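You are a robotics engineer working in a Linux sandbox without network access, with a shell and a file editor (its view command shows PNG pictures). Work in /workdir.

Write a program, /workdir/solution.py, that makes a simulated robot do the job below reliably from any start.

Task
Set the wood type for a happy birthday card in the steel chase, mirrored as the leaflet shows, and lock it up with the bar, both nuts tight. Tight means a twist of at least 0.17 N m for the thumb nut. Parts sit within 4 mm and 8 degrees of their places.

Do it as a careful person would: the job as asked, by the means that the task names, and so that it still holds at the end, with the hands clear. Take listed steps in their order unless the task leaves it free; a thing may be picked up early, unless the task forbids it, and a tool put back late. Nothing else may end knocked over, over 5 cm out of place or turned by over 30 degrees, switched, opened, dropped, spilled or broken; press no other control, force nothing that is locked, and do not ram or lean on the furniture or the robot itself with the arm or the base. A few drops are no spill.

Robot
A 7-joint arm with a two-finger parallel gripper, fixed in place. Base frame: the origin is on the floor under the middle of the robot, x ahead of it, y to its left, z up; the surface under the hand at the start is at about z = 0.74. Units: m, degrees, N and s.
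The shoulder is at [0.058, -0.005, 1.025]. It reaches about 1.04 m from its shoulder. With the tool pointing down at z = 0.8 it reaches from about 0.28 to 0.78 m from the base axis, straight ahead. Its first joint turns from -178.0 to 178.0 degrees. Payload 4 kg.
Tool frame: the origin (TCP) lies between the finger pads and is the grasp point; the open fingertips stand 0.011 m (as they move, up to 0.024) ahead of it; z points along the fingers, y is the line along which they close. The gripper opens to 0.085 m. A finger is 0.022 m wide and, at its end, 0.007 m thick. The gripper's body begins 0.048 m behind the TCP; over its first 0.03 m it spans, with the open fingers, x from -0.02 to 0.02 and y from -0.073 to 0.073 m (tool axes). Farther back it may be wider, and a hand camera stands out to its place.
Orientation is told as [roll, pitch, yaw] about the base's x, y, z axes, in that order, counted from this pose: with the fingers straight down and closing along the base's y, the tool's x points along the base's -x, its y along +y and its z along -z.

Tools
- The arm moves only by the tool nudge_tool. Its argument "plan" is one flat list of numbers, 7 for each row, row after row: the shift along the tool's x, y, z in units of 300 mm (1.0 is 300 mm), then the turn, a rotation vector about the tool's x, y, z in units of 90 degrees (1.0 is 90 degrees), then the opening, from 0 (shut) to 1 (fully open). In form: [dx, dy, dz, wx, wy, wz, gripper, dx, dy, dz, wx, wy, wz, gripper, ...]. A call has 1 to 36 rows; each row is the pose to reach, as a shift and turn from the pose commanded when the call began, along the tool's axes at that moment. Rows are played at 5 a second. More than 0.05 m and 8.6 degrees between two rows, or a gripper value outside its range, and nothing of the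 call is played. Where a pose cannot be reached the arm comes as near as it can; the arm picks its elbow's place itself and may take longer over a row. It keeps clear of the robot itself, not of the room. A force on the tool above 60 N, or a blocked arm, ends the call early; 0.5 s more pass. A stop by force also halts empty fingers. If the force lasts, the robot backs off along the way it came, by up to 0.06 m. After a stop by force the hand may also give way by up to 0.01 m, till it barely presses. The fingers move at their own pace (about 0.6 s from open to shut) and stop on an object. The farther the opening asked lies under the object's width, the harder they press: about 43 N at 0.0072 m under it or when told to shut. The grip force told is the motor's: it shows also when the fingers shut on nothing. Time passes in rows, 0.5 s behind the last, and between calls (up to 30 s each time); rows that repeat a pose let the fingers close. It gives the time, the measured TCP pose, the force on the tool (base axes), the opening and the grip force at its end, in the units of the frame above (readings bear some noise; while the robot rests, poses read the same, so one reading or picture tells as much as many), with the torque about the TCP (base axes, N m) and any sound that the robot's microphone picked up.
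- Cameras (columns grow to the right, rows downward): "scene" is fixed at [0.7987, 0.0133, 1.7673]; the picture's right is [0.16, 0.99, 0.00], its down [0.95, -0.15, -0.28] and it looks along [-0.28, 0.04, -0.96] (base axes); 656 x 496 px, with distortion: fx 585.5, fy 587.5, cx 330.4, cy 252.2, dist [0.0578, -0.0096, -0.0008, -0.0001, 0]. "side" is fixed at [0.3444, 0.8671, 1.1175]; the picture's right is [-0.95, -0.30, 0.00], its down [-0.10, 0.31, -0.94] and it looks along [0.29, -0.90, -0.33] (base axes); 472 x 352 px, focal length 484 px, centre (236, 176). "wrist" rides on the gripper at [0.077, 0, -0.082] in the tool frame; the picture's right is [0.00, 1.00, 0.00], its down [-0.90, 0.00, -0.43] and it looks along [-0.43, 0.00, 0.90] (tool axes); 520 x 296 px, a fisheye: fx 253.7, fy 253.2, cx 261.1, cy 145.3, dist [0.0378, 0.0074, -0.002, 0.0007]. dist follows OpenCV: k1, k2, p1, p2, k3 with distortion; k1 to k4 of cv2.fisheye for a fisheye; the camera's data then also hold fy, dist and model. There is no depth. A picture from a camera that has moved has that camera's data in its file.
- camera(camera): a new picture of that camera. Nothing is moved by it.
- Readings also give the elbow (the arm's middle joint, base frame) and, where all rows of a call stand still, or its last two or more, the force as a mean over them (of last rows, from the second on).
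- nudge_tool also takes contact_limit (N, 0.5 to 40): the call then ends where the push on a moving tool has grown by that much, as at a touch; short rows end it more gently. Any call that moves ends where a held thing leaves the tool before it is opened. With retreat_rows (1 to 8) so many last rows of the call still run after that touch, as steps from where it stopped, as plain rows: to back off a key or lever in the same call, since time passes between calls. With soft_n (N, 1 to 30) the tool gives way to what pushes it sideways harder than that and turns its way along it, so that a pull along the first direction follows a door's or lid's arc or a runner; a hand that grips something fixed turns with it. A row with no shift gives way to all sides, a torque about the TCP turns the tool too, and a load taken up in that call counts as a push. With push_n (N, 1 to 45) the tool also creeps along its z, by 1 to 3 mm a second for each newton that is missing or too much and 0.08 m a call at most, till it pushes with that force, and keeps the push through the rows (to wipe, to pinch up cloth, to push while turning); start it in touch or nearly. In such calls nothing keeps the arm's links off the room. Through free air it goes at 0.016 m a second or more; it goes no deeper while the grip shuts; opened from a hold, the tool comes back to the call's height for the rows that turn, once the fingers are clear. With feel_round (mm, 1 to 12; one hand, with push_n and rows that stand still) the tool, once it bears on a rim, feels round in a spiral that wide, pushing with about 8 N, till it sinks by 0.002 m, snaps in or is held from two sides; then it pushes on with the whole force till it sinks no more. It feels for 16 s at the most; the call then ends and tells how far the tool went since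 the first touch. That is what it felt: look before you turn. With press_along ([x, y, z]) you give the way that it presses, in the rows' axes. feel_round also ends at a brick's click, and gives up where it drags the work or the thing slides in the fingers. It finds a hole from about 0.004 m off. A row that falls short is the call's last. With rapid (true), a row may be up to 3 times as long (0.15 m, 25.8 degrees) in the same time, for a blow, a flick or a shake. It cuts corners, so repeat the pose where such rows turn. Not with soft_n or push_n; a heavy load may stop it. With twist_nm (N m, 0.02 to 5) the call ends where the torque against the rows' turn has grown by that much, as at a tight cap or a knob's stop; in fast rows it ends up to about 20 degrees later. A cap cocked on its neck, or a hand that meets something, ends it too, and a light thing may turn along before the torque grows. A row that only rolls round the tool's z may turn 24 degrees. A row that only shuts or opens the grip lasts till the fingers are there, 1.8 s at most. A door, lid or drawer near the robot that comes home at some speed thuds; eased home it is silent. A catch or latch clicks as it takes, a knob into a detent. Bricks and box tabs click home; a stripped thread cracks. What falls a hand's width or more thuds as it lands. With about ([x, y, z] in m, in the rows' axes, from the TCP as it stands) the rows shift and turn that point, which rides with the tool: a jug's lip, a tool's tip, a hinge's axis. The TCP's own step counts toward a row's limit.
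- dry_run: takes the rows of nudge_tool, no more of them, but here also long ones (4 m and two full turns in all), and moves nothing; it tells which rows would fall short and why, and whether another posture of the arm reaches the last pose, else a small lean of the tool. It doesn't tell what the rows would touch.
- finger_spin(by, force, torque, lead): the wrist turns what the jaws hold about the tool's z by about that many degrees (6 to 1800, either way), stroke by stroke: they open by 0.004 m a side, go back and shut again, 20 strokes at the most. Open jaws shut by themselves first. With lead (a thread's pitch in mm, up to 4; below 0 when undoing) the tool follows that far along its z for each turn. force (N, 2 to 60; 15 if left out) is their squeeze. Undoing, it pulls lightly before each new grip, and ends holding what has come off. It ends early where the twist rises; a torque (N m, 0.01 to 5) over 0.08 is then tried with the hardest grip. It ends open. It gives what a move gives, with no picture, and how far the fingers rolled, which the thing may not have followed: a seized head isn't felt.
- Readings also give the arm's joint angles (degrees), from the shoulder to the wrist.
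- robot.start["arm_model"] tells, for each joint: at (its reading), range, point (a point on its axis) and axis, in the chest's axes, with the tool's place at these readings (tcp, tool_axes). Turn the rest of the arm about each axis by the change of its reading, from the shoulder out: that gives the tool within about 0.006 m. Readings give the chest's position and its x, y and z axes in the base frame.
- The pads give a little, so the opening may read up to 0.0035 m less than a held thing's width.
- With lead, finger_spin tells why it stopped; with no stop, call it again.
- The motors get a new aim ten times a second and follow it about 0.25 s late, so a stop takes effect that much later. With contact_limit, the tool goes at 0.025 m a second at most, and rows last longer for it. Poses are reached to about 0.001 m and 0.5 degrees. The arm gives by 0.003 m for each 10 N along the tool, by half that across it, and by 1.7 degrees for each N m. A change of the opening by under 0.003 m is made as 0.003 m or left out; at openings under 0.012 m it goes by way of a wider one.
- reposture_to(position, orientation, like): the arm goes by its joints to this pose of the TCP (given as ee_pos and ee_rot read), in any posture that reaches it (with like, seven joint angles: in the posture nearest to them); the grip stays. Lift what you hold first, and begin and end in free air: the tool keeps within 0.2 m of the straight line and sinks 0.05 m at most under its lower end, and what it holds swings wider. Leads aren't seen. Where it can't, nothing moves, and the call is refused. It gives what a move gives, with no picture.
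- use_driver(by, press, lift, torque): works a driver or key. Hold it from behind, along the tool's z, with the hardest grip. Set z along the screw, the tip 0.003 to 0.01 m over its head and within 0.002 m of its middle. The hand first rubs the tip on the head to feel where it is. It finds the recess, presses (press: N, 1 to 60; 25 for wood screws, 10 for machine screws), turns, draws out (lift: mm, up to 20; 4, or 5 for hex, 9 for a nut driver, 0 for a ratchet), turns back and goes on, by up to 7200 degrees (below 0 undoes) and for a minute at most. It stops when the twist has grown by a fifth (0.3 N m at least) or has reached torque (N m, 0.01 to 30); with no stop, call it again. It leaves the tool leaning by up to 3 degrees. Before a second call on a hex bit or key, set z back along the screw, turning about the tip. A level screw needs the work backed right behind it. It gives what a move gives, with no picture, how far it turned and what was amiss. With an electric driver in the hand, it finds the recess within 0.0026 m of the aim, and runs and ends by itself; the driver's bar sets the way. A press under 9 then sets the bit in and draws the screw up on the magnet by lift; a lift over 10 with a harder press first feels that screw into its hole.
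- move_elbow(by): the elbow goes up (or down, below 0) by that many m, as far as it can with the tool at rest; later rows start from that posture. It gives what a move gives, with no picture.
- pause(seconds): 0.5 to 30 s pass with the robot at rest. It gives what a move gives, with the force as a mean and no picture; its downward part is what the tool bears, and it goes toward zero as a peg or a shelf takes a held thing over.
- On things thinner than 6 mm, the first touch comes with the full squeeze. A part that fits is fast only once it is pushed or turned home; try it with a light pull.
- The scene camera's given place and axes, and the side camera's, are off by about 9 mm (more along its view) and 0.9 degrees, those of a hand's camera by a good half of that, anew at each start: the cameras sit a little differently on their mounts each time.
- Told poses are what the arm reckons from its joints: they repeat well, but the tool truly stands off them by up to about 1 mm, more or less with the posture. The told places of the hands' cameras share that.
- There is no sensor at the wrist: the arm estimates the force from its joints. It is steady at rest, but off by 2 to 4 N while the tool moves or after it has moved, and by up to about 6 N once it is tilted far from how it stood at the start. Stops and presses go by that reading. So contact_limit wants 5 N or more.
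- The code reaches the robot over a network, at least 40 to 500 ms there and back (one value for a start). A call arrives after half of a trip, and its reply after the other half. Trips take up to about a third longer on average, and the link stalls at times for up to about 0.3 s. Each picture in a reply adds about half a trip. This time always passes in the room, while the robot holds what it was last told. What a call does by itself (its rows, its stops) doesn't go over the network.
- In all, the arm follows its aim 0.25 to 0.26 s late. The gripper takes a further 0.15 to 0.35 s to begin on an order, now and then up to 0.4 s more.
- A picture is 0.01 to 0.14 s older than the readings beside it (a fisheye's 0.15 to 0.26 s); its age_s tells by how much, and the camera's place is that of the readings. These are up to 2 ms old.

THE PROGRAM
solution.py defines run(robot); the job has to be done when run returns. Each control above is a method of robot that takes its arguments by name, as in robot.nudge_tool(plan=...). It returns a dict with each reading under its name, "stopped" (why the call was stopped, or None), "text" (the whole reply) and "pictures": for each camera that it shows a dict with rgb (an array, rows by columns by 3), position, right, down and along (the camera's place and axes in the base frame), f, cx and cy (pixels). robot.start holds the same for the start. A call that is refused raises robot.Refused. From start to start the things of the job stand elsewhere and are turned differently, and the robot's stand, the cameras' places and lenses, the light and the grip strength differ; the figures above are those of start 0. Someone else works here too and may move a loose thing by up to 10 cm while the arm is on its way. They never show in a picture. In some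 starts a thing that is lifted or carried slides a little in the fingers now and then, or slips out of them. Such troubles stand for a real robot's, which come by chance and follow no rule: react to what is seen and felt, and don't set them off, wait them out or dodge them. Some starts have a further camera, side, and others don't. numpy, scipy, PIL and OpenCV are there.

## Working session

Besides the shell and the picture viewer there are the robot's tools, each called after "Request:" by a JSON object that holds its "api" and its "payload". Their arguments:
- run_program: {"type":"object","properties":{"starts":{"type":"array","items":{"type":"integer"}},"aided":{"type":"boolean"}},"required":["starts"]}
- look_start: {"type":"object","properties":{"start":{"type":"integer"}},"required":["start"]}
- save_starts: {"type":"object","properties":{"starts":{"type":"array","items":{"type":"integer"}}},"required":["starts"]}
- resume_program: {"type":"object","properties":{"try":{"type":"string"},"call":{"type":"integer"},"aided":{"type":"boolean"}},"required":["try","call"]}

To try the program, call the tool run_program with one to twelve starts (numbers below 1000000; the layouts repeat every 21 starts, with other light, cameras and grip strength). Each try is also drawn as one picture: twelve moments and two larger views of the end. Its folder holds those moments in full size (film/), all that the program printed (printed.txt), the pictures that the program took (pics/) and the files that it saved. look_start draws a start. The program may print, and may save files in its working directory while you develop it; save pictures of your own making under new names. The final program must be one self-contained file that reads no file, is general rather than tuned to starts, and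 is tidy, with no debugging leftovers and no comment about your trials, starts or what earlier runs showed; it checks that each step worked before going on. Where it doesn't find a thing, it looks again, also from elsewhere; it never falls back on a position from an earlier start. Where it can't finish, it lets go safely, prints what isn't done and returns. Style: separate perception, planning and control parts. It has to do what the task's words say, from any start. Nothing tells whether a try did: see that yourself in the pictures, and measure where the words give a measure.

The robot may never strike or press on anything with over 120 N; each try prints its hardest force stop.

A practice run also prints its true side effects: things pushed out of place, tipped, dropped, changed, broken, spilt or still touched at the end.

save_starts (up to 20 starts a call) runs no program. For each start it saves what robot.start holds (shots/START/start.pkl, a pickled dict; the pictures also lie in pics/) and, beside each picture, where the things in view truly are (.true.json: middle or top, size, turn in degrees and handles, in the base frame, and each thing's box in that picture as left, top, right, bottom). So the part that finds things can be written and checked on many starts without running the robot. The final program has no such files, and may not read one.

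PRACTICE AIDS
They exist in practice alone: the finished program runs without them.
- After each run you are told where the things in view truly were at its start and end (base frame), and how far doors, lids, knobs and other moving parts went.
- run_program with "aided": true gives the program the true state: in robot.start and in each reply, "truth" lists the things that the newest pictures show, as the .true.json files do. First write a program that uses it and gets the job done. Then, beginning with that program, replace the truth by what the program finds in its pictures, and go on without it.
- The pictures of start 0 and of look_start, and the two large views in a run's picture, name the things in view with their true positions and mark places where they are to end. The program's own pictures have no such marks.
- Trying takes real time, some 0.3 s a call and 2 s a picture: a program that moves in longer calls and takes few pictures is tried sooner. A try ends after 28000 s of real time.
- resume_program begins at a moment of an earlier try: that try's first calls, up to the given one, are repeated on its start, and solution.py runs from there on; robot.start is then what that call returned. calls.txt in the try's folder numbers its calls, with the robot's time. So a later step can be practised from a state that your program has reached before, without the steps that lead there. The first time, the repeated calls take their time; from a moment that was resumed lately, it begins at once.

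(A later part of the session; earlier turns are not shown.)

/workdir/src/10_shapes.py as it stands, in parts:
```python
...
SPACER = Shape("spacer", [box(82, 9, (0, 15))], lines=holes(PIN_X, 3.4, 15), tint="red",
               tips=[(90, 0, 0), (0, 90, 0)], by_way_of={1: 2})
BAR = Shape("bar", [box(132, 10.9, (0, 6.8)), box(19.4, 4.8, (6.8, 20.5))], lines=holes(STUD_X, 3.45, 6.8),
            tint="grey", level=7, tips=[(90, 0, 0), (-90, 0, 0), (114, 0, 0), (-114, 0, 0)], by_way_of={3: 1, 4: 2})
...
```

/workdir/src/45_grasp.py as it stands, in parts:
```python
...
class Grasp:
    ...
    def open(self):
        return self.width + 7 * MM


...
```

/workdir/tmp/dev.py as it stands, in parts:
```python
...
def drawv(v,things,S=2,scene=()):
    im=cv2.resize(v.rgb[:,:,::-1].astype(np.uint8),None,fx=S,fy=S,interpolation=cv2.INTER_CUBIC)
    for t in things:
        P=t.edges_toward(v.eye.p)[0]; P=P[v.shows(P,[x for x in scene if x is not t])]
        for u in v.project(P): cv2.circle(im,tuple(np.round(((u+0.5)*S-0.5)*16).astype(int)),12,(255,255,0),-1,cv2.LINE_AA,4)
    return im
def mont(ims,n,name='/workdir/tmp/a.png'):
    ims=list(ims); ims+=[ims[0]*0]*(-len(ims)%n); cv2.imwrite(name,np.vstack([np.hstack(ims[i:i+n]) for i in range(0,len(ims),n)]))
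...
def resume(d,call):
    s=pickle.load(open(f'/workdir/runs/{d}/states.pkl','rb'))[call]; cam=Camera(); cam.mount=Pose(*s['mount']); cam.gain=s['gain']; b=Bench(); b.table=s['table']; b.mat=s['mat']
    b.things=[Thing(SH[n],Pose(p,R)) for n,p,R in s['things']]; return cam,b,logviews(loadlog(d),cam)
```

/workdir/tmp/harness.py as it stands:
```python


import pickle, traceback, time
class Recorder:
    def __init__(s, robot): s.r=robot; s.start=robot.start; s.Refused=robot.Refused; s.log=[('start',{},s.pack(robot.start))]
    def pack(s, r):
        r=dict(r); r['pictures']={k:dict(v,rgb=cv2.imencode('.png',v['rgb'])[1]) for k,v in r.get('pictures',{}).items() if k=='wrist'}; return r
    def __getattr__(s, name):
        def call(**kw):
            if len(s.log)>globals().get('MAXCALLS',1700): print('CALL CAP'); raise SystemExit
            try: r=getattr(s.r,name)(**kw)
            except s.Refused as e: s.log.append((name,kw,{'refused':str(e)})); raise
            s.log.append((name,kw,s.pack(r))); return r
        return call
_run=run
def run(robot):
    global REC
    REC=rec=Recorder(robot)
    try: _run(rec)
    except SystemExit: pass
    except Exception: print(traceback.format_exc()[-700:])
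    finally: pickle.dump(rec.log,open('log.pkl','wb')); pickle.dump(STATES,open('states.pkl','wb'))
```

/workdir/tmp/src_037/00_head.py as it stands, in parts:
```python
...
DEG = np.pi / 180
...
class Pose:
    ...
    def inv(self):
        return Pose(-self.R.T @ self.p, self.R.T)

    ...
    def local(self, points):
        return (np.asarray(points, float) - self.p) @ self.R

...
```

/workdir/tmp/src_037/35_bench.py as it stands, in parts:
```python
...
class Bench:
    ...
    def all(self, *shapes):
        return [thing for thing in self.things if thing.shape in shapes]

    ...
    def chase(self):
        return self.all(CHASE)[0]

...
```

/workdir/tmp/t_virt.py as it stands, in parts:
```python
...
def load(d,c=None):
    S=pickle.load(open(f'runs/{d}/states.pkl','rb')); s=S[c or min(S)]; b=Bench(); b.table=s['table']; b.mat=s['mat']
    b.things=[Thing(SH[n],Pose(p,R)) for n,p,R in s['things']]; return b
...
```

Request:
{"api": "run_program", "payload": {"starts": [105,107,108,109,111,113,114,115,117,118], "aided": true}}

```text
start 105: the program ran to its end; ended at 1459 s after 800 calls; force stops 0; side effects: none; picture: runs/040_start105/film.png
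truly, at the start (base frame, m): type chase middle [0.574, 0.042, 0.751], turned -90.0 degrees; daisy block middle [0.65, 0.377, 0.757], turned -87.0 degrees; letter h block middle [0.59, 0.273, 0.757], turned -89.0 degrees; letter a block middle [0.65, 0.325, 0.757], turned -92.0 degrees; letter p block middle [0.579, 0.389, 0.757], turned 142.0 degrees; letter p block middle [0.641, -0.285, 0.757], turned -97.0 degrees; letter y block middle [0.65, 0.273, 0.757], turned -90.0 degrees; daisy block middle [0.648, -0.181, 0.757], turned -94.0 degrees; letter b block middle [0.581, -0.28, 0.757], turned -96.0 degrees; letter i block middle [0.728, 0.275, 0.757], turned 169.0 degrees; letter r block middle [0.588, -0.163, 0.757], turned -151.0 degrees; letter t block middle [0.71, 0.325, 0.757], turned -93.0 degrees; letter h block middle [0.644, -0.233, 0.757], turned -92.0 degrees; letter d block middle [0.59, 0.325, 0.757], turned -91.0 degrees; letter a block middle [0.716, -0.293, 0.757], turned -19.0 degrees; letter y block middle [0.744, -0.117, 0.752], turned -106.0 degrees
truly, at the end (base frame, m): type chase middle [0.574, 0.043, 0.751], turned -90.0 degrees; daisy block middle [0.608, 0.111, 0.758], turned 90.0 degrees; letter h block middle [0.608, 0.001, 0.758], turned -90.0 degrees; letter a block middle [0.608, 0.022, 0.758], turned -90.0 degrees; letter p block middle [0.607, 0.044, 0.758], turned -90.0 degrees; letter p block middle [0.607, 0.065, 0.758], turned -90.0 degrees; letter y block middle [0.555, 0.115, 0.758], turned -90.0 degrees; daisy block middle [0.607, -0.024, 0.758], turned 89.0 degrees; letter b block middle [0.555, -0.028, 0.758], turned -90.0 degrees; letter i block middle [0.555, -0.01, 0.758], turned -90.0 degrees; letter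 r block middle [0.555, 0.007, 0.758], turned -90.0 degrees; letter t block middle [0.555, 0.029, 0.758], turned -90.0 degrees; letter h block middle [0.555, 0.05, 0.758], turned -90.0 degrees; letter d block middle [0.555, 0.072, 0.758], turned -90.0 degrees; letter a block middle [0.555, 0.093, 0.758], turned -90.0 degrees; letter y block middle [0.608, 0.087, 0.758], turned -90.0 degrees
#88 Y in the top row trouble: it is not where it was
#190 Y in the bottom row trouble: test drop
#250 H in the bottom row trouble: test drop
#320 I in the bottom row trouble: test drop
#351 staged I
#595 the right nut trouble: test drop
The type is set and locked up, and both nuts are tight.

start 107: the program ran to its end; ended at 1383 s after 846 calls; force stops 0; side effects: none; picture: runs/040_start107/film.png
truly, at the start (base frame, m): type chase middle [0.529, -0.02, 0.751], turned -94.0 degrees; daisy block middle [0.6, 0.327, 0.757], turned -87.0 degrees; letter h block middle [0.54, 0.223, 0.757], turned -89.0 degrees; letter a block middle [0.6, 0.275, 0.757], turned -92.0 degrees; letter p block middle [0.54, 0.327, 0.757], turned -93.0 degrees; letter p block middle [0.599, -0.305, 0.757], turned -18.0 degrees; letter y block middle [0.6, 0.223, 0.757], turned -90.0 degrees; daisy block middle [0.6, -0.223, 0.757], turned -90.0 degrees; letter b block middle [0.534, -0.335, 0.757], turned 6.0 degrees; letter i block middle [0.66, 0.223, 0.757], turned -91.0 degrees; letter r block middle [0.543, -0.207, 0.757], turned -92.0 degrees; letter t block middle [0.675, 0.26, 0.757], turned -106.0 degrees; letter h block middle [0.65, -0.338, 0.757], turned -38.0 degrees; letter d block middle [0.54, 0.275, 0.757], turned -91.0 degrees; letter a block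 middle [0.523, -0.277, 0.757], turned 90.0 degrees; letter y block middle [0.712, -0.173, 0.752], turned 76.0 degrees
truly, at the end (base frame, m): type chase middle [0.53, -0.02, 0.751], turned -94.0 degrees; daisy block middle [0.569, 0.046, 0.758], turned 86.0 degrees; letter h block middle [0.56, -0.064, 0.758], turned -94.0 degrees; letter a block middle [0.515, 0.032, 0.758], turned -94.0 degrees; letter p block middle [0.564, -0.021, 0.758], turned -94.0 degrees; letter p block middle [0.565, 0.0, 0.758], turned -94.0 degrees; letter y block middle [0.517, 0.054, 0.758], turned -94.0 degrees; daisy block middle [0.559, -0.089, 0.758], turned 86.0 degrees; letter b block middle [0.506, -0.089, 0.758], turned -94.0 degrees; letter i block middle [0.507, -0.072, 0.758], turned -94.0 degrees; letter r block middle [0.508, -0.054, 0.758], turned -94.0 degrees; letter t block middle [0.51, -0.032, 0.758], turned -94.0 degrees; letter h block middle [0.512, -0.011, 0.758], turned -94.0 degrees; letter d block middle [0.513, 0.011, 0.758], turned -94.0 degrees; letter a block middle [0.562, -0.043, 0.758], turned -94.0 degrees; letter y block middle [0.567, 0.022, 0.758], turned -94.0 degrees
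#137 A in the top row trouble: test drop
#209 Y in the bottom row trouble: test drop
#240 A in the bottom row trouble: test drop
#269 staged A
#404 the left nut trouble: test drop
#426 the left nut trouble: test drop
#666 the right nut trouble: test drop
#688 the right nut trouble: test drop
The type is set and locked up, and both nuts are tight.

start 108: the program ran to its end; ended at 1959 s after 901 calls; force stops 0; side effects: none; picture: runs/040_start108/film.png
truly, at the start (base frame, m): type chase middle [0.592, -0.04, 0.751], turned -92.0 degrees; daisy block middle [0.65, 0.277, 0.757], turned -87.0 degrees; letter h block middle [0.59, 0.173, 0.757], turned -89.0 degrees; letter a block middle [0.65, 0.225, 0.757], turned -92.0 degrees; letter p block middle [0.59, 0.277, 0.757], turned -93.0 degrees; letter p block middle [0.647, -0.391, 0.757], turned 17.0 degrees; letter y block middle [0.641, 0.181, 0.757], turned -138.0 degrees; daisy block middle [0.65, -0.273, 0.757], turned -90.0 degrees; letter b block middle [0.59, -0.377, 0.757], turned -92.0 degrees; letter i block middle [0.71, 0.173, 0.757], turned -91.0 degrees; letter r block middle [0.57, -0.258, 0.757], turned 168.0 degrees; letter t block middle [0.71, 0.225, 0.757], turned -93.0 degrees; letter h block middle [0.65, -0.325, 0.757], turned -88.0 degrees; letter d block middle [0.59, 0.225, 0.757], turned -91.0 degrees; letter a block middle [0.578, -0.333, 0.757], turned 170.0 degrees; letter y block middle [0.71, -0.273, 0.757], turned -91.0 degrees
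truly, at the end (base frame, m): type chase middle [0.592, -0.04, 0.751], turned -92.0 degrees; daisy block middle [0.628, 0.028, 0.758], turned -92.0 degrees; letter h block middle [0.625, -0.083, 0.758], turned -92.0 degrees; letter a block middle [0.626, -0.061, 0.758], turned -92.0 degrees; letter p block middle [0.626, -0.04, 0.758], turned -92.0 degrees; letter p block middle [0.626, -0.018, 0.758], turned -92.0 degrees; letter y block middle [0.627, 0.003, 0.758], turned -92.0 degrees; daisy block middle [0.624, -0.108, 0.758], turned 88.0 degrees; letter b block middle [0.571, -0.11, 0.758], turned -91.0 degrees; letter i block middle [0.571, -0.093, 0.758], turned 87.0 degrees; letter r block middle [0.572, -0.075, 0.758], turned -92.0 degrees; letter t block middle [0.573, -0.053, 0.758], turned -92.0 degrees; letter h block middle [0.573, -0.032, 0.758], turned -92.0 degrees; letter d block middle [0.574, -0.01, 0.758], turned -92.0 degrees; letter a block middle [0.574, 0.011, 0.758], turned -92.0 degrees; letter y block middle [0.575, 0.033, 0.758], turned -92.0 degrees
#105 P in the top row trouble: test drop
#254 T in the bottom row trouble: test drop
#284 R in the bottom row trouble: test drop
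#325 I in the bottom row trouble: test drop
#365 staged I
#410 the bar trouble: test drop
#696 the right nut trouble: test drop
#722 staged nut
#737 the right nut trouble: test drop
The type is set and locked up, and both nuts are tight.

start 109: the program ran to its end; ended at 952 s after 371 calls; force stops 0; side effects: none; picture: runs/040_start109/film.png
truly, at the start (base frame, m): type chase middle [0.475, -0.11, 0.751], turned -49.0 degrees; daisy block middle [0.6, 0.227, 0.757], turned -87.0 degrees; letter h block middle [0.54, 0.123, 0.757], turned -89.0 degrees; letter a block middle [0.6, 0.175, 0.757], turned -92.0 degrees; letter p block middle [0.54, 0.227, 0.757], turned -93.0 degrees; letter p block middle [0.6, -0.427, 0.757], turned -93.0 degrees; letter y block middle [0.6, 0.123, 0.757], turned -90.0 degrees; daisy block middle [0.531, -0.386, 0.757], turned -87.0 degrees; letter b block middle [0.54, -0.427, 0.757], turned -92.0 degrees; letter i block middle [0.685, 0.107, 0.757], turned 173.0 degrees; letter r block middle [0.55, -0.31, 0.757], turned -104.0 degrees; letter t block middle [0.66, 0.175, 0.757], turned -93.0 degrees; letter h block middle [0.59, -0.37, 0.757], turned 11.0 degrees; letter d block middle [0.54, 0.175, 0.757], turned -91.0 degrees; letter a block middle [0.653, -0.438, 0.757], turned -169.0 degrees; letter y block middle [0.621, -0.312, 0.757], turned -2.0 degrees
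truly, at the end (base frame, m): type chase middle [0.475, -0.11, 0.751], turned -49.0 degrees; daisy block middle [0.6, 0.227, 0.757], turned -87.0 degrees; letter h block middle [0.54, 0.123, 0.757], turned -89.0 degrees; letter a block middle [0.6, 0.175, 0.757], turned -92.0 degrees; letter p block middle [0.54, 0.227, 0.757], turned -93.0 degrees; letter p block middle [0.6, -0.427, 0.757], turned -93.0 degrees; letter y block middle [0.6, 0.123, 0.757], turned -90.0 degrees; daisy block middle [0.531, -0.386, 0.757], turned -87.0 degrees; letter b block middle [0.54, -0.427, 0.757], turned -92.0 degrees; letter i block middle [0.659, 0.138, 0.757], turned 178.0 degrees; letter r block middle [0.55, -0.31, 0.757], turned -104.0 degrees; letter t block middle [0.66, 0.175, 0.757], turned -93.0 degrees; letter h block middle [0.59, -0.37, 0.757], turned 11.0 degrees; letter d block middle [0.54, 0.175, 0.757], turned -91.0 degrees; letter a block middle [0.653, -0.438, 0.757], turned -169.0 degrees; letter y block middle [0.621, -0.312, 0.757], turned -2.0 degrees
#62 the spacer trouble: test drop
#88 the spacer trouble: test drop
#106 the spacer trouble: the hand has no room
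#225 the spacer trouble: the hand has no room
#232 the spacer trouble: the hand has no room
#239 the spacer trouble: the hand has no room
#361 the spacer trouble: the hand has no room
#368 the spacer trouble: the hand has no room
Stopped (the hand has no room). Not done: the spacer, * in the top row, Y in the top row, P in the top row, P in the top row, A in the top row, H in the top row, * in the top row, Y in the bottom row, A in the bottom row, D in the bottom row, H in the bottom row, T in the bottom row, R in the bottom row, I in the bottom row, B in the bottom row, the bar, the left nut, the right nut.

start 111: the program ran to its end; ended at 1674 s after 922 calls; force stops 0; side effects: none; picture: runs/040_start111/film.png
truly, at the start (base frame, m): type chase middle [0.528, 0.002, 0.751], turned -90.0 degrees; daisy block middle [0.6, 0.327, 0.757], turned -87.0 degrees; letter h block middle [0.554, 0.209, 0.757], turned -24.0 degrees; letter a block middle [0.6, 0.275, 0.757], turned -92.0 degrees; letter p block middle [0.54, 0.327, 0.757], turned -93.0 degrees; letter p block middle [0.665, -0.339, 0.757], turned -30.0 degrees; letter y block middle [0.6, 0.223, 0.757], turned -90.0 degrees; daisy block middle [0.602, -0.225, 0.757], turned -93.0 degrees; letter b block middle [0.554, -0.336, 0.757], turned -146.0 degrees; letter i block middle [0.668, 0.209, 0.757], turned 23.0 degrees; letter r block middle [0.542, -0.222, 0.757], turned -92.0 degrees; letter t block middle [0.66, 0.275, 0.757], turned -93.0 degrees; letter h block middle [0.6, -0.277, 0.757], turned -91.0 degrees; letter d block middle [0.54, 0.275, 0.757], turned -91.0 degrees; letter a block middle [0.54, -0.274, 0.757], turned -90.0 degrees; letter y block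 middle [0.662, -0.228, 0.757], turned -94.0 degrees
truly, at the end (base frame, m): type chase middle [0.528, 0.002, 0.751], turned -90.0 degrees; daisy block middle [0.561, 0.071, 0.758], turned 90.0 degrees; letter h block middle [0.509, 0.009, 0.758], turned -90.0 degrees; letter a block middle [0.562, -0.019, 0.758], turned -90.0 degrees; letter p block middle [0.562, 0.003, 0.758], turned -90.0 degrees; letter p block middle [0.561, 0.024, 0.758], turned -90.0 degrees; letter y block middle [0.509, 0.073, 0.758], turned -90.0 degrees; daisy block middle [0.562, -0.065, 0.758], turned 91.0 degrees; letter b block middle [0.509, -0.069, 0.758], turned -90.0 degrees; letter i block middle [0.509, -0.052, 0.758], turned 90.0 degrees; letter r block middle [0.509, -0.034, 0.758], turned -90.0 degrees; letter t block middle [0.509, -0.013, 0.758], turned -90.0 degrees; letter h block middle [0.562, -0.04, 0.758], turned -89.0 degrees; letter d block middle [0.509, 0.03, 0.758], turned -90.0 degrees; letter a block middle [0.509, 0.052, 0.758], turned -90.0 degrees; letter y block middle [0.561, 0.046, 0.758], turned -90.0 degrees
#149 H in the top row trouble: test drop
#218 A in the bottom row trouble: test drop
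#278 staged H
#289 staged H
#313 T in the bottom row trouble: test drop
#343 staged T
#354 staged T
#391 I in the bottom row trouble: test drop
#420 staged I
#432 staged I
#455 B in the bottom row trouble: test drop
#520 the bar trouble: test drop
#737 the right nut trouble: test drop
#761 the right nut trouble: test drop
The type is set and locked up, and both nuts are tight.

start 113: the program ran to its end; ended at 1901 s after 1028 calls; force stops 0; side effects: none; picture: runs/040_start113/film.png
truly, at the start (base frame, m): type chase middle [0.542, 0.014, 0.751], turned -82.0 degrees; daisy block middle [0.65, 0.327, 0.757], turned -87.0 degrees; letter h block middle [0.59, 0.223, 0.757], turned -89.0 degrees; letter a block middle [0.65, 0.275, 0.757], turned -92.0 degrees; letter p block middle [0.59, 0.327, 0.757], turned -93.0 degrees; letter p block middle [0.649, -0.334, 0.757], turned -91.0 degrees; letter y block middle [0.65, 0.223, 0.757], turned -90.0 degrees; daisy block middle [0.63, -0.215, 0.757], turned -3.0 degrees; letter b block middle [0.59, -0.322, 0.757], turned -78.0 degrees; letter i block middle [0.71, 0.223, 0.757], turned -91.0 degrees; letter r block middle [0.586, -0.232, 0.757], turned -87.0 degrees; letter t block middle [0.71, 0.275, 0.757], turned -93.0 degrees; letter h block middle [0.647, -0.282, 0.757], turned -86.0 degrees; letter d block middle [0.59, 0.275, 0.757], turned -91.0 degrees; letter a block middle [0.587, -0.283, 0.757], turned -85.0 degrees; letter y block middle [0.709, -0.237, 0.757], turned 111.0 degrees
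truly, at the end (base frame, m): type chase middle [0.542, 0.014, 0.751], turned -82.0 degrees; daisy block middle [0.566, 0.087, 0.758], turned 98.0 degrees; letter h block middle [0.582, -0.023, 0.758], turned -82.0 degrees; letter a block middle [0.579, -0.002, 0.758], turned -82.0 degrees; letter p block middle [0.573, 0.041, 0.758], turned -82.0 degrees; letter p block middle [0.576, 0.02, 0.758], turned -82.0 degrees; letter y block middle [0.514, 0.083, 0.758], turned -82.0 degrees; daisy block middle [0.585, -0.048, 0.758], turned 97.0 degrees; letter b block middle [0.533, -0.058, 0.758], turned -82.0 degrees; letter i block middle [0.531, -0.041, 0.758], turned -82.0 degrees; letter r block middle [0.528, -0.024, 0.758], turned -82.0 degrees; letter t block middle [0.526, -0.003, 0.758], turned -82.0 degrees; letter h block middle [0.523, 0.019, 0.758], turned -82.0 degrees; letter d block middle [0.52, 0.04, 0.758], turned -82.0 degrees; letter a block middle [0.517, 0.061, 0.758], turned -82.0 degrees; letter y block middle [0.57, 0.062, 0.758], turned -82.0 degrees
#107 P in the top row trouble: test drop
#137 P in the top row trouble: test drop
#220 staged *
#231 staged *
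#243 staged *
#252 * in the top row trouble: it is no longer held as it was
#286 staged *
#295 * in the top row trouble: test drop
#325 staged *
#337 staged *
#373 A in the bottom row trouble: test drop
#403 staged A
#414 staged A
#426 staged A
#439 A in the bottom row trouble: it did not stay as it was put down
#509 T in the bottom row trouble: test drop
#569 B in the bottom row trouble: test drop
#604 the bar trouble: it did not come up with the hand
#635 the bar trouble: test drop
#687 the left nut trouble: test drop
The type is set and locked up, and both nuts are tight.

start 114: the program ran to its end; ended at 1652 s after 812 calls; force stops 0; side effects: none; picture: runs/040_start114/film.png
truly, at the start (base frame, m): type chase middle [0.517, -0.03, 0.751], turned -42.0 degrees; daisy block middle [0.65, 0.277, 0.757], turned -87.0 degrees; letter h block middle [0.59, 0.173, 0.757], turned -89.0 degrees; letter a block middle [0.65, 0.225, 0.757], turned -92.0 degrees; letter p block middle [0.59, 0.277, 0.757], turned -93.0 degrees; letter p block middle [0.715, -0.38, 0.757], turned -46.0 degrees; letter y block middle [0.65, 0.173, 0.757], turned -90.0 degrees; daisy block middle [0.648, -0.297, 0.757], turned -79.0 degrees; letter b block middle [0.641, -0.42, 0.757], turned 110.0 degrees; letter i block middle [0.774, 0.177, 0.746], turned 178.0 degrees; letter r block middle [0.59, -0.309, 0.757], turned -78.0 degrees; letter t block middle [0.71, 0.225, 0.757], turned -93.0 degrees; letter h block middle [0.659, -0.348, 0.757], turned -77.0 degrees; letter d block middle [0.59, 0.225, 0.757], turned -91.0 degrees; letter a block middle [0.6, -0.36, 0.757], turned -76.0 degrees; letter y block middle [0.707, -0.285, 0.757], turned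 -80.0 degrees
truly, at the end (base frame, m): type chase middle [0.517, -0.03, 0.751], turned -42.0 degrees; daisy block middle [0.488, 0.041, 0.758], turned -42.0 degrees; letter h block middle [0.571, -0.033, 0.758], turned -42.0 degrees; letter a block middle [0.555, -0.019, 0.758], turned -42.0 degrees; letter p block middle [0.539, -0.005, 0.758], turned -42.0 degrees; letter p block middle [0.523, 0.01, 0.758], turned -42.0 degrees; letter y block middle [0.45, 0.003, 0.758], turned -42.0 degrees; daisy block middle [0.589, -0.05, 0.758], turned -42.0 degrees; letter b block middle [0.557, -0.093, 0.758], turned -43.0 degrees; letter i block middle [0.543, -0.081, 0.758], turned 138.0 degrees; letter r block middle [0.53, -0.069, 0.758], turned -42.0 degrees; letter t block middle [0.514, -0.055, 0.758], turned -42.0 degrees; letter h block middle [0.498, -0.04, 0.758], turned -42.0 degrees; letter d block middle [0.482, -0.026, 0.758], turned -42.0 degrees; letter a block middle [0.466, -0.011, 0.758], turned -42.0 degrees; letter y block middle [0.507, 0.024, 0.758], turned -42.0 degrees
#72 the spacer trouble: test drop
#139 P in the top row trouble: test drop
#312 I in the bottom row trouble: test drop
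#339 staged I
#350 staged I
#373 B in the bottom row trouble: test drop
#402 staged B
#417 B in the bottom row trouble: it does not sit in its place
#593 the right nut trouble: test drop
#615 the right nut trouble: test drop
#651 staged nut
The type is set and locked up, and both nuts are tight.

start 115: the program ran to its end; ended at 1870 s after 1099 calls; force stops 0; side effects: none; picture: runs/040_start115/film.png
truly, at the start (base frame, m): type chase middle [0.519, 0.05, 0.751], turned -65.0 degrees; daisy block middle [0.65, 0.377, 0.757], turned -87.0 degrees; letter h block middle [0.59, 0.273, 0.757], turned -89.0 degrees; letter a block middle [0.65, 0.325, 0.757], turned -92.0 degrees; letter p block middle [0.59, 0.377, 0.757], turned -93.0 degrees; letter p block middle [0.664, -0.282, 0.757], turned 11.0 degrees; letter y block middle [0.65, 0.273, 0.757], turned -90.0 degrees; daisy block middle [0.65, -0.173, 0.757], turned -90.0 degrees; letter b block middle [0.649, -0.229, 0.757], turned -41.0 degrees; letter i block middle [0.71, 0.273, 0.757], turned -91.0 degrees; letter r block middle [0.59, -0.173, 0.757], turned -89.0 degrees; letter t block middle [0.71, 0.325, 0.757], turned -93.0 degrees; letter h block middle [0.713, -0.272, 0.757], turned -63.0 degrees; letter d block middle [0.59, 0.325, 0.757], turned -91.0 degrees; letter a block middle [0.59, -0.225, 0.757], turned -87.0 degrees; letter y block middle [0.773, -0.133, 0.752], turned 86.0 degrees
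truly, at the end (base frame, m): type chase middle [0.519, 0.05, 0.751], turned -65.0 degrees; daisy block middle [0.521, 0.127, 0.758], turned 115.0 degrees; letter h block middle [0.567, 0.026, 0.758], turned -65.0 degrees; letter a block middle [0.558, 0.046, 0.758], turned -65.0 degrees; letter p block middle [0.549, 0.065, 0.758], turned -65.0 degrees; letter p block middle [0.54, 0.085, 0.758], turned -65.0 degrees; letter y block middle [0.531, 0.104, 0.758], turned -65.0 degrees; daisy block middle [0.578, 0.004, 0.758], turned 115.0 degrees; letter b block middle [0.531, -0.021, 0.758], turned -65.0 degrees; letter i block middle [0.524, -0.006, 0.758], turned 115.0 degrees; letter r block middle [0.517, 0.01, 0.758], turned -65.0 degrees; letter t block middle [0.508, 0.029, 0.758], turned -65.0 degrees; letter h block middle [0.498, 0.049, 0.758], turned -65.0 degrees; letter d block middle [0.489, 0.068, 0.758], turned -65.0 degrees; letter a block middle [0.48, 0.088, 0.758], turned -65.0 degrees; letter y block middle [0.471, 0.107, 0.758], turned -65.0 degrees
#105 P in the top row trouble: test drop
#145 P in the top row trouble: stopped in row 27: the held thing left the tool; the command
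#175 staged P
#186 staged P
#195 P in the top row trouble: test drop
#225 staged P
#237 staged P
#307 staged Y
#360 H in the bottom row trouble: test drop
#420 I in the bottom row trouble: test drop
#449 staged I
#511 the left nut trouble: test drop
#533 the left nut trouble: test drop
#552 the left nut trouble: the grip missed
#636 staged nut
#876 the right nut trouble: test drop
#898 the right nut trouble: test drop
The type is set and locked up, and both nuts are tight.

start 117: the program ran to its end; ended at 1662 s after 948 calls; force stops 0; side effects: none; picture: runs/040_start117/film.png
truly, at the start (base frame, m): type chase middle [0.536, 0.008, 0.751], turned -90.0 degrees; daisy block middle [0.6, 0.327, 0.757], turned -87.0 degrees; letter h block middle [0.54, 0.223, 0.757], turned -89.0 degrees; letter a block middle [0.6, 0.275, 0.757], turned -92.0 degrees; letter p block middle [0.54, 0.327, 0.757], turned -93.0 degrees; letter p block middle [0.6, -0.327, 0.757], turned -93.0 degrees; letter y block middle [0.6, 0.223, 0.757], turned -90.0 degrees; daisy block middle [0.6, -0.223, 0.757], turned -90.0 degrees; letter b block middle [0.54, -0.327, 0.757], turned -92.0 degrees; letter i block middle [0.671, 0.226, 0.757], turned -24.0 degrees; letter r block middle [0.54, -0.223, 0.757], turned -89.0 degrees; letter t block middle [0.67, 0.276, 0.757], turned -103.0 degrees; letter h block middle [0.6, -0.275, 0.757], turned -88.0 degrees; letter d block middle [0.54, 0.275, 0.757], turned -91.0 degrees; letter a block middle [0.54, -0.275, 0.757], turned -87.0 degrees; letter y block middle [0.67, -0.208, 0.757], turned -31.0 degrees
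truly, at the end (base frame, m): type chase middle [0.537, 0.008, 0.751], turned -91.0 degrees; daisy block middle [0.571, 0.077, 0.758], turned 89.0 degrees; letter h block middle [0.57, -0.034, 0.758], turned -91.0 degrees; letter a block middle [0.57, -0.013, 0.758], turned -91.0 degrees; letter p block middle [0.57, 0.009, 0.758], turned -91.0 degrees; letter p block middle [0.571, 0.03, 0.758], turned -91.0 degrees; letter y block middle [0.518, 0.08, 0.758], turned -91.0 degrees; daisy block middle [0.569, -0.059, 0.758], turned 89.0 degrees; letter b block middle [0.517, -0.062, 0.758], turned -90.0 degrees; letter i block middle [0.517, -0.044, 0.758], turned -90.0 degrees; letter r block middle [0.517, -0.027, 0.758], turned -90.0 degrees; letter t block middle [0.517, -0.006, 0.758], turned -90.0 degrees; letter h block middle [0.518, 0.016, 0.758], turned 90.0 degrees; letter d block middle [0.518, 0.037, 0.758], turned -90.0 degrees; letter a block middle [0.518, 0.059, 0.758], turned -90.0 degrees; letter y block middle [0.571, 0.052, 0.758], turned -91.0 degrees
#136 A in the top row trouble: test drop
#207 Y in the bottom row trouble: test drop
#250 staged A
#288 H in the bottom row trouble: test drop
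#409 the bar trouble: test drop
#441 the bar trouble: test drop
#461 the bar trouble: the hand met something
#767 the right nut trouble: test drop
#789 the right nut trouble: test drop
The type is set and locked up, and both nuts are tight.

start 118: the program ran to its end; ended at 2794 s after 1327 calls; force stops 0; side effects: none; picture: runs/040_start118/film.png
truly, at the start (base frame, m): type chase middle [0.518, 0.055, 0.751], turned -172.0 degrees; daisy block middle [0.65, 0.427, 0.757], turned -87.0 degrees; letter h block middle [0.59, 0.323, 0.757], turned -89.0 degrees; letter a block middle [0.65, 0.375, 0.757], turned -92.0 degrees; letter p block middle [0.581, 0.444, 0.757], turned 9.0 degrees; letter p block middle [0.645, -0.237, 0.757], turned -102.0 degrees; letter y block middle [0.65, 0.323, 0.757], turned -90.0 degrees; daisy block middle [0.66, -0.135, 0.757], turned -99.0 degrees; letter b block middle [0.585, -0.228, 0.757], turned -101.0 degrees; letter i block middle [0.71, 0.323, 0.757], turned -91.0 degrees; letter r block middle [0.718, -0.24, 0.757], turned -21.0 degrees; letter t block middle [0.71, 0.375, 0.757], turned -93.0 degrees; letter h block middle [0.653, -0.186, 0.757], turned -97.0 degrees; letter d block middle [0.575, 0.381, 0.757], turned -152.0 degrees; letter a block middle [0.593, -0.177, 0.757], turned -96.0 degrees; letter y block middle [0.72, -0.144, 0.757], turned -100.0 degrees
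truly, at the end (base frame, m): type chase middle [0.519, 0.052, 0.751], turned -172.0 degrees; daisy block middle [0.592, 0.027, 0.758], turned 8.0 degrees; letter h block middle [0.482, 0.013, 0.758], turned 7.0 degrees; letter a block middle [0.503, 0.016, 0.758], turned -173.0 degrees; letter p block middle [0.525, 0.018, 0.758], turned -173.0 degrees; letter p block middle [0.546, 0.021, 0.758], turned -173.0 degrees; letter y block middle [0.567, 0.024, 0.758], turned -173.0 degrees; daisy block middle [0.457, 0.01, 0.758], turned 7.0 degrees; letter b block middle [0.446, 0.061, 0.758], turned -172.0 degrees; letter i block middle [0.464, 0.064, 0.758], turned 8.0 degrees; letter r block middle [0.481, 0.066, 0.758], turned -173.0 degrees; letter t block middle [0.503, 0.069, 0.758], turned -173.0 degrees; letter h block middle [0.524, 0.072, 0.758], turned -173.0 degrees; letter d block middle [0.545, 0.074, 0.758], turned -172.0 degrees; letter a block middle [0.567, 0.077, 0.758], turned -172.0 degrees; letter y block middle [0.588, 0.08, 0.758], turned -172.0 degrees
#63 the spacer trouble: test drop
#180 * in the top row trouble: test drop
#284 staged R
#307 I in the bottom row trouble: test drop
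#338 staged I
#380 the bar trouble: test drop
#409 staged Y
#426 staged B
#443 staged A
#458 Y in the bottom row trouble: test drop
#502 staged D
#517 A in the bottom row trouble: test drop
#546 staged A
#571 D in the bottom row trouble: it did not stay as it was put down
#613 staged T
#641 T in the bottom row trouble: test drop
#660 staged R
#688 R in the bottom row trouble: test drop
#707 staged I
#753 staged bar
#787 the bar trouble: test drop
#837 the left nut trouble: test drop
#861 the left nut trouble: test drop
#889 staged nut
#1080 the right nut trouble: test drop
#1102 the right nut trouble: test drop
The type is set and locked up, and both nuts are tight.
```

```bash
cd /workdir && grep -v "elbow" runs/040_start109/trace.txt | cut -c1-170 | sed -n 3,26p; echo; awk '/== #37[0-9]/{p=1} /== #(6[4-9][0-9]|7[0-9][0-9])/{p=0} p' runs/040_start118/trace.txt | grep -v "elbow\|chase True\|in hand\|adopt \[\]" | cut -c1-170 | head -70
```

```text
== #54 t88 the spacer
   confirm spacer True 0.79 moved -0.0 -0.4 -0.0 0.0 -0.0 0.0 
   #59 picked at 662.0 -96.8 761.6 side 0 slant 0 w 18.0 open 17.9 grasp 0.0 0.0 29.6 tilt 0 j -1.0 54.2 17.5 67.5 -16.1 60.5 -69.4
   DROP -0.4 -0.3 43.0 -0.0 -0.1 0.3
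  !! TROUBLE #62 test drop
  recover #62 
   chase True 0.93 0.1 -0.2 0.1 0.0 0.0 0.0
   adopt [] ['1.40', '1.33', '1.02', '1.00', '0.93', '0.90'] doubt ['spacer', 'spacer', 'spacer', 'spacer']
   adopt [('spacer', 0, '24', '592.4 -105.5 750.7')] ['0.59'] doubt []
   examined spacer 588.4 -100.4 750.6 5 -> [('spacer', 0)]
   adopt [] ['0.55', '0.53', '0.52', '0.51', '0.50', '0.50'] doubt ['I']
   missing []
== #80 t164 the spacer
   confirm bar True 0.71 moved -0.1 -0.1 -0.0 -0.0 -0.0 -0.0 
   #85 picked at 720.1 -95.2 764.3 side 0 slant 0 w 38.8 open 40.0 grasp 0.0 6.5 32.5 tilt 0 j -11.1 61.2 -7.3 50.3 6.9 68.9 6.2
   DROP 84.1 -291.8 43.5 -0.3 0.1 -5.4
  !! TROUBLE #88 test drop
  recover #88 
   adopt [] ['1.40'] doubt ['bar']
   adopt [('bar', 0, '0', '350.1 -337.5 750.5')] ['0.64'] doubt []
   examined bar 350.2 -337.3 750.4 5 -> [('bar', 0)]
   missing []
== #106 t246 the spacer
  !! TROUBLE #106 the hand has no room

== #372 t828 the bar
   confirm bar True 0.80 moved 0.4 -0.8 0.0 -0.0 -0.0 -0.0 
   #377 picked at 760.5 114.6 764.3 side 0 slant 0 w 38.8 open 39.9 grasp 0.0 -1.7 32.9 tilt 7 j 13.1 63.6 10.0 44.7 -8.2 65.6 -8.7
   DROP -17.6 1.7 41.8 0.3 -0.2 -7.3
  !! TROUBLE #380 test drop
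  recover #380 
   adopt [('bar', 3, '8', '593.1 127.5 755.6')] ['0.58'] doubt []
   examined bar 593.0 127.7 754.8 5 -> [('bar', 3)]
   missing []
== #398 t890 I in the bottom row
   confirm Y True 0.78 moved -1.1 -0.8 -0.0 -0.0 0.0 -0.5 slot -123.6 0.7 -0.0 0.0 -0.0 -0.5
   #403 picked at 585.8 82.9 757.9 side 0 slant 0 w 34.0 open 34.0 grasp -2.0 0.0 40.0 tilt 0 j 12.1 45.0 5.7 86.1 -5.4 49.4 2.7
   confirm Y True 0.76 moved 0.3 -0.7 0.0 0.0 0.0 -0.6 
== #415 t949 Y in the bottom row
   confirm B True 0.70 moved -0.0 0.2 -0.0 -0.0 0.0 0.3 slot 144.0 -1.4 -0.1 0.0 -0.0 0.9
   #420 picked at 444.2 65.4 758.1 side 0 slant 0 w 34.0 open 34.0 grasp 2.0 0.0 40.0 tilt 0 j 13.2 31.7 5.2 116.3 -5.2 32.3 4.5
   confirm B True 0.69 moved -0.1 -0.2 -0.0 0.0 0.0 -0.1 
== #432 t1010 Y in the bottom row
   confirm A True 0.81 moved 0.6 -0.3 -0.0 -0.0 0.0 -0.0 slot 23.2 -0.7 -0.1 0.0 -0.0 -0.4
   #437 picked at 564.2 81.6 758.0 side 0 slant 0 w 34.0 open 34.0 grasp -2.0 0.0 40.0 tilt 0 j 8.9 42.9 -0.3 90.7 0.4 46.7 -1.9
   #440 move STOP stopped in row 18: the force on the tool chan at 140.3 232.3 -6.5 0.2 0.0 60.8 F 0.7 0.2 2.4
   confirm A True 0.63 moved -0.6 -0.4 -0.0 0.0 -0.0 -0.0 
== #449 t1065 Y in the bottom row
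   confirm bar True 0.57 moved 0.2 -1.0 -0.0 -0.0 0.0 -0.1 slot -8.1 -34.3 13.7 117.5 -26.6 -20.5
   #455 move  at -8.1 -34.1 33.8 117.7 -26.7 -20.3 F -0.1 0.1 -3.6
   #455 picked at 593.6 127.2 755.0 side 3 slant 6 w 38.8 open 39.9 grasp 0.0 23.9 21.3 tilt 83 j 23.3 58.5 -3.7 64.2 22.0 73.0 34.6
   DROP 191.0 -149.3 52.4 -90.0 -67.1 49.4
  !! TROUBLE #458 test drop
  recover #458 
   adopt [('bar', 0, '2', '421.9 180.9 754.3')] ['0.58'] doubt []
   examined bar 421.6 180.9 753.5 5 -> [('bar', 0)]
   missing []
== #477 t1150 Y in the bottom row
   confirm Y True 0.76 moved -0.1 -0.1 0.0 0.0 -0.0 -0.0 
   #482 picked at 480.5 254.2 751.7 side 0 slant 0 w 21.5 open 21.6 grasp 0.0 0.0 37.3 tilt 0 j 47.9 43.5 26.9 96.9 -25.9 45.8 22.0
   #486 move  at 7.9 -1.9 12.6 -0.2 -0.0 -0.1 F 1.0 0.1 1.2
   #487 move  at 1.8 0.3 3.2 -0.2 -0.0 -0.1 F 0.7 -0.7 2.6
   #488 move  at 0.3 -1.2 3.9 -0.2 -0.0 -0.1 F 1.9 -0.3 2.1
   confirm Y True 0.77 moved -1.3 1.5 -0.0 -0.0 -0.0 -0.1 slot 1.1 -1.6 -0.0 0.0 0.0 -0.1
== #491 t1194 A in the bottom row
   confirm D True 0.77 moved 4.0 1.7 -0.0 -0.0 0.0 0.8 slot 19.5 -2.0 -0.1 0.0 -0.0 0.3
   #496 picked at 546.3 79.9 757.8 side 0 slant 0 w 34.0 open 34.0 grasp -2.0 0.0 40.0 tilt 0 j 29.2 44.1 32.6 95.7 -30.0 49.2 24.2
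   #499 move STOP stopped in row 18: the force on the tool chan at 37.5 -135.5 -6.9 0.1 0.5 -72.8 F 0.1 0.8 2.4
   confirm D True 0.71 moved 0.1 -0.9 -0.0 0.0 0.0 0.3 
== #509 t1228 A in the bottom row
   confirm A True 0.61 moved -0.2 -0.2 -0.0 0.0 0.0 0.0 
   #514 picked at 479.2 -165.6 751.6 side 0 slant 0 w 34.0 open 34.0 grasp 2.0 0.0 36.3 tilt 0 j -0.8 41.0 31.4 105.5 -30.7 42.3 -62.4
   DROP 0.0 -0.2 42.1 0.2 -0.2 -0.2
  !! TROUBLE #517 test drop
  recover #517 
   suspects A [(5, '552.3 80.5 760.7'), (1, '691.4 104.2 758.0'), (5, '688.5 64.9 762.3'), (1, '683.6 9.4 756.9')]
   adopt [('A', 2, '34', '554.5 80.1 764.8')] ['0.77'] doubt []
   examined A 552.3 80.5 760.7 5 -> [('A', 2)]
   missing []
== #535 t1304 A in the bottom row
   confirm A True 0.75 moved -0.5 -0.1 -0.0 0.0 0.0 -0.1 slot 20.5 -5.8 12.9 -6.7 -62.5 -44.6
   #540 picked at 554.0 80.0 764.8 side 2 slant 34 w 34.0 open 34.0 grasp 31.1 0.0 22.1 tilt 60 j 25.5 48.8 16.1 79.6 -1.0 64.4 -45.6
   confirm A True 0.72 moved 0.0 0.4 0.0 -0.0 0.0 -0.7 
== #546 t1334 A in the bottom row
   confirm A True 0.64 moved 0.1 0.1 0.0 -0.0 0.0 0.1 
   #551 picked at 480.2 -164.4 751.7 side 0 slant 0 w 34.0 open 34.0 grasp 2.0 0.0 36.3 tilt 0 j -4.7 39.9 24.9 104.7 -24.2 41.0 -68.9
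   #555 move  at 7.6 -1.1 12.6 0.1 0.3 -0.2 F -0.3 0.4 1.6
   #556 move  at 0.9 1.0 4.8 0.1 -0.2 -0.2 F 0.1 0.2 1.7
   #557 move  at 0.8 0.4 4.4 0.2 -0.4 -0.2 F 2.3 1.0 1.3
   confirm A True 0.78 moved -1.0 0.0 -0.0 0.0 -0.0 -1.1 slot 0.9 -0.2 -0.0 -0.0 0.0 -1.1
== #560 t1362 D in the bottom row
   confirm H True 0.82 moved 0.3 -0.3 -0.0 -0.0 0.0 -1.0 slot 19.6 -0.9 -0.1 0.0 -0.0 -0.5
   #565 picked at 524.6 76.2 758.0 side 0 slant 0 w 34.0 open 34.0 grasp -2.0 0.0 40.0 tilt 0 j 5.9 39.3 -4.7 99.2 4.1 41.8 -5.1
   #568 move STOP stopped in row 18: the force on the tool chan at 96.0 232.2 -5.9 0.1 0.4 60.8 F -0.1 0.5 3.3
   confirm H False 0.53 moved 0.0 0.0 0.0 0.0 0.0 0.0 
```

```bash
cd /workdir && cat > tmp/t25.py <<'E'
exec(open('/workdir/tmp/dev.py').read())
cam,b,V=resume('040_start109',106)
sp=b.all(SPACER)[0]; print(sp.side,sp.slant/DEG,b.chase.pose.local(sp.middle)*1e3,(b.chase.pose.inv()@sp.pose).yaw/DEG)
ims=[drawv(v,[sp],1) for v in V if 88<v.call<107][-4:]
cam,b,V=resume('040_start118',398 if 0 else sorted(k for k in pickle.load(open('runs/040_start118/states.pkl','rb')) if k>380)[0])
ims+=[drawv(v,b.all(BAR),1) for v in V if 380<v.call<400][-4:]
mont(ims,2)
E
python tmp/t25.py
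```

```text
0 23.818034737777918 [66.06 92.24 10.29] -4.637734382293058
```

View /workdir/tmp/a.png

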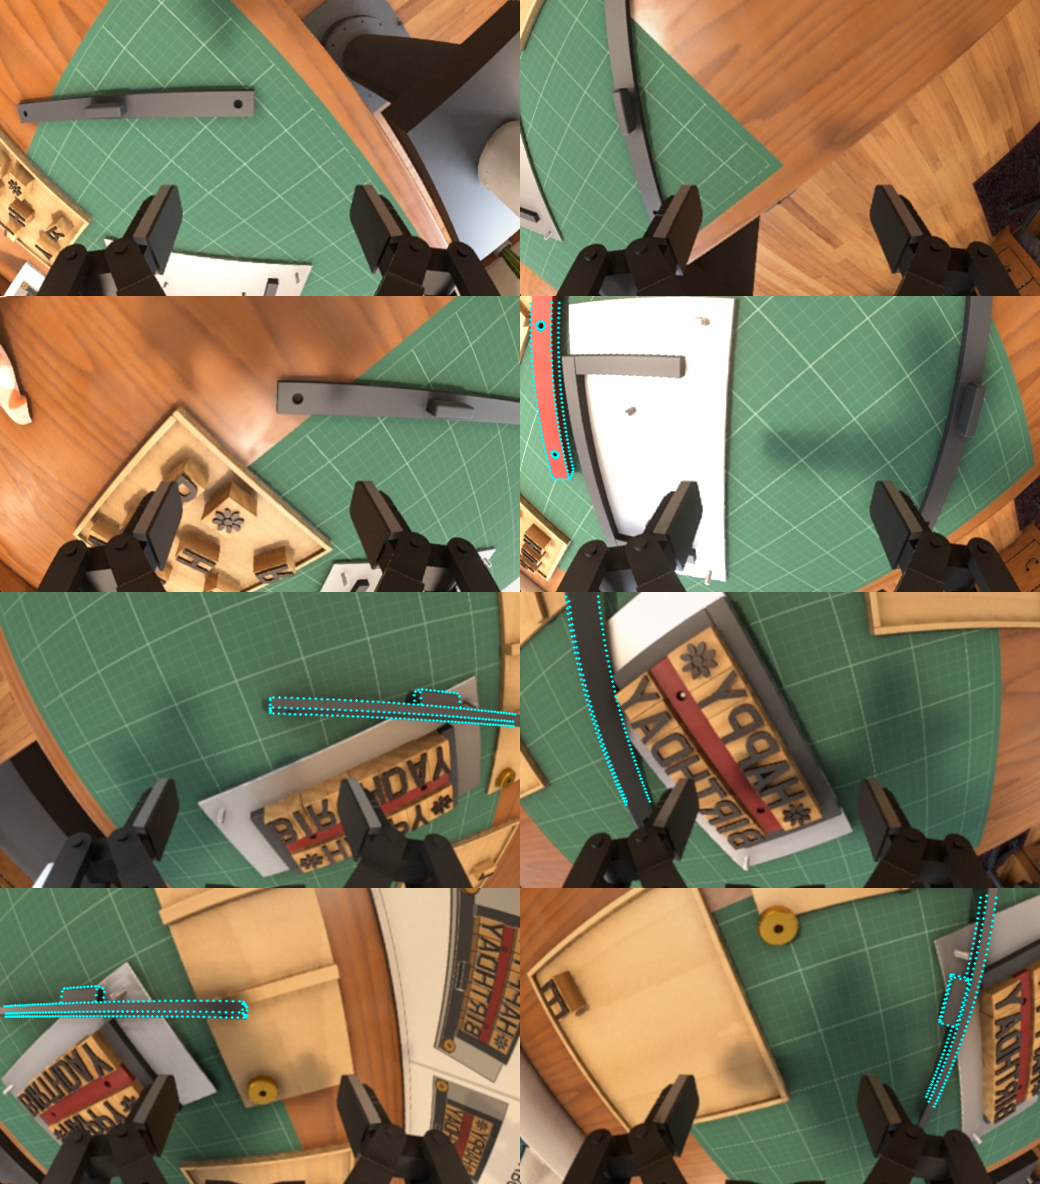

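```bash
cd /workdir && ls && wc -l src/*.py && cat build.sh
```

```text
__pycache__
build.sh
explore_lib.py
pics
runs
shots
solution.py
src
start0
tmp
    90 src/00_head.py
   228 src/10_shapes.py
    27 src/15_hand.py
   148 src/20_view.py
   258 src/30_find.py
   350 src/35_bench.py
   190 src/40_plan.py
   285 src/45_grasp.py
   108 src/50_arm.py
   569 src/60_job.py
  2253 total
#!/bin/sh
cd /workdir; cat src/*.py > solution.py
if [ "$1" = resume ]; then python - "$2" "$3" >> solution.py <<'P'
import sys,pickle,base64
s=pickle.load(open(f'/workdir/runs/{sys.argv[1]}/states.pkl','rb'))[int(sys.argv[2])]
print('\nRESUME=%r\nCALL0=%s'%(base64.b64encode(pickle.dumps(s)),sys.argv[2]))
P
fi
[ "$1" = final ] || cat tmp/trace.py tmp/harness.py >> solution.py
[ -n "$EXTRA" ] && cat $EXTRA >> solution.py
python -m py_compile solution.py
```

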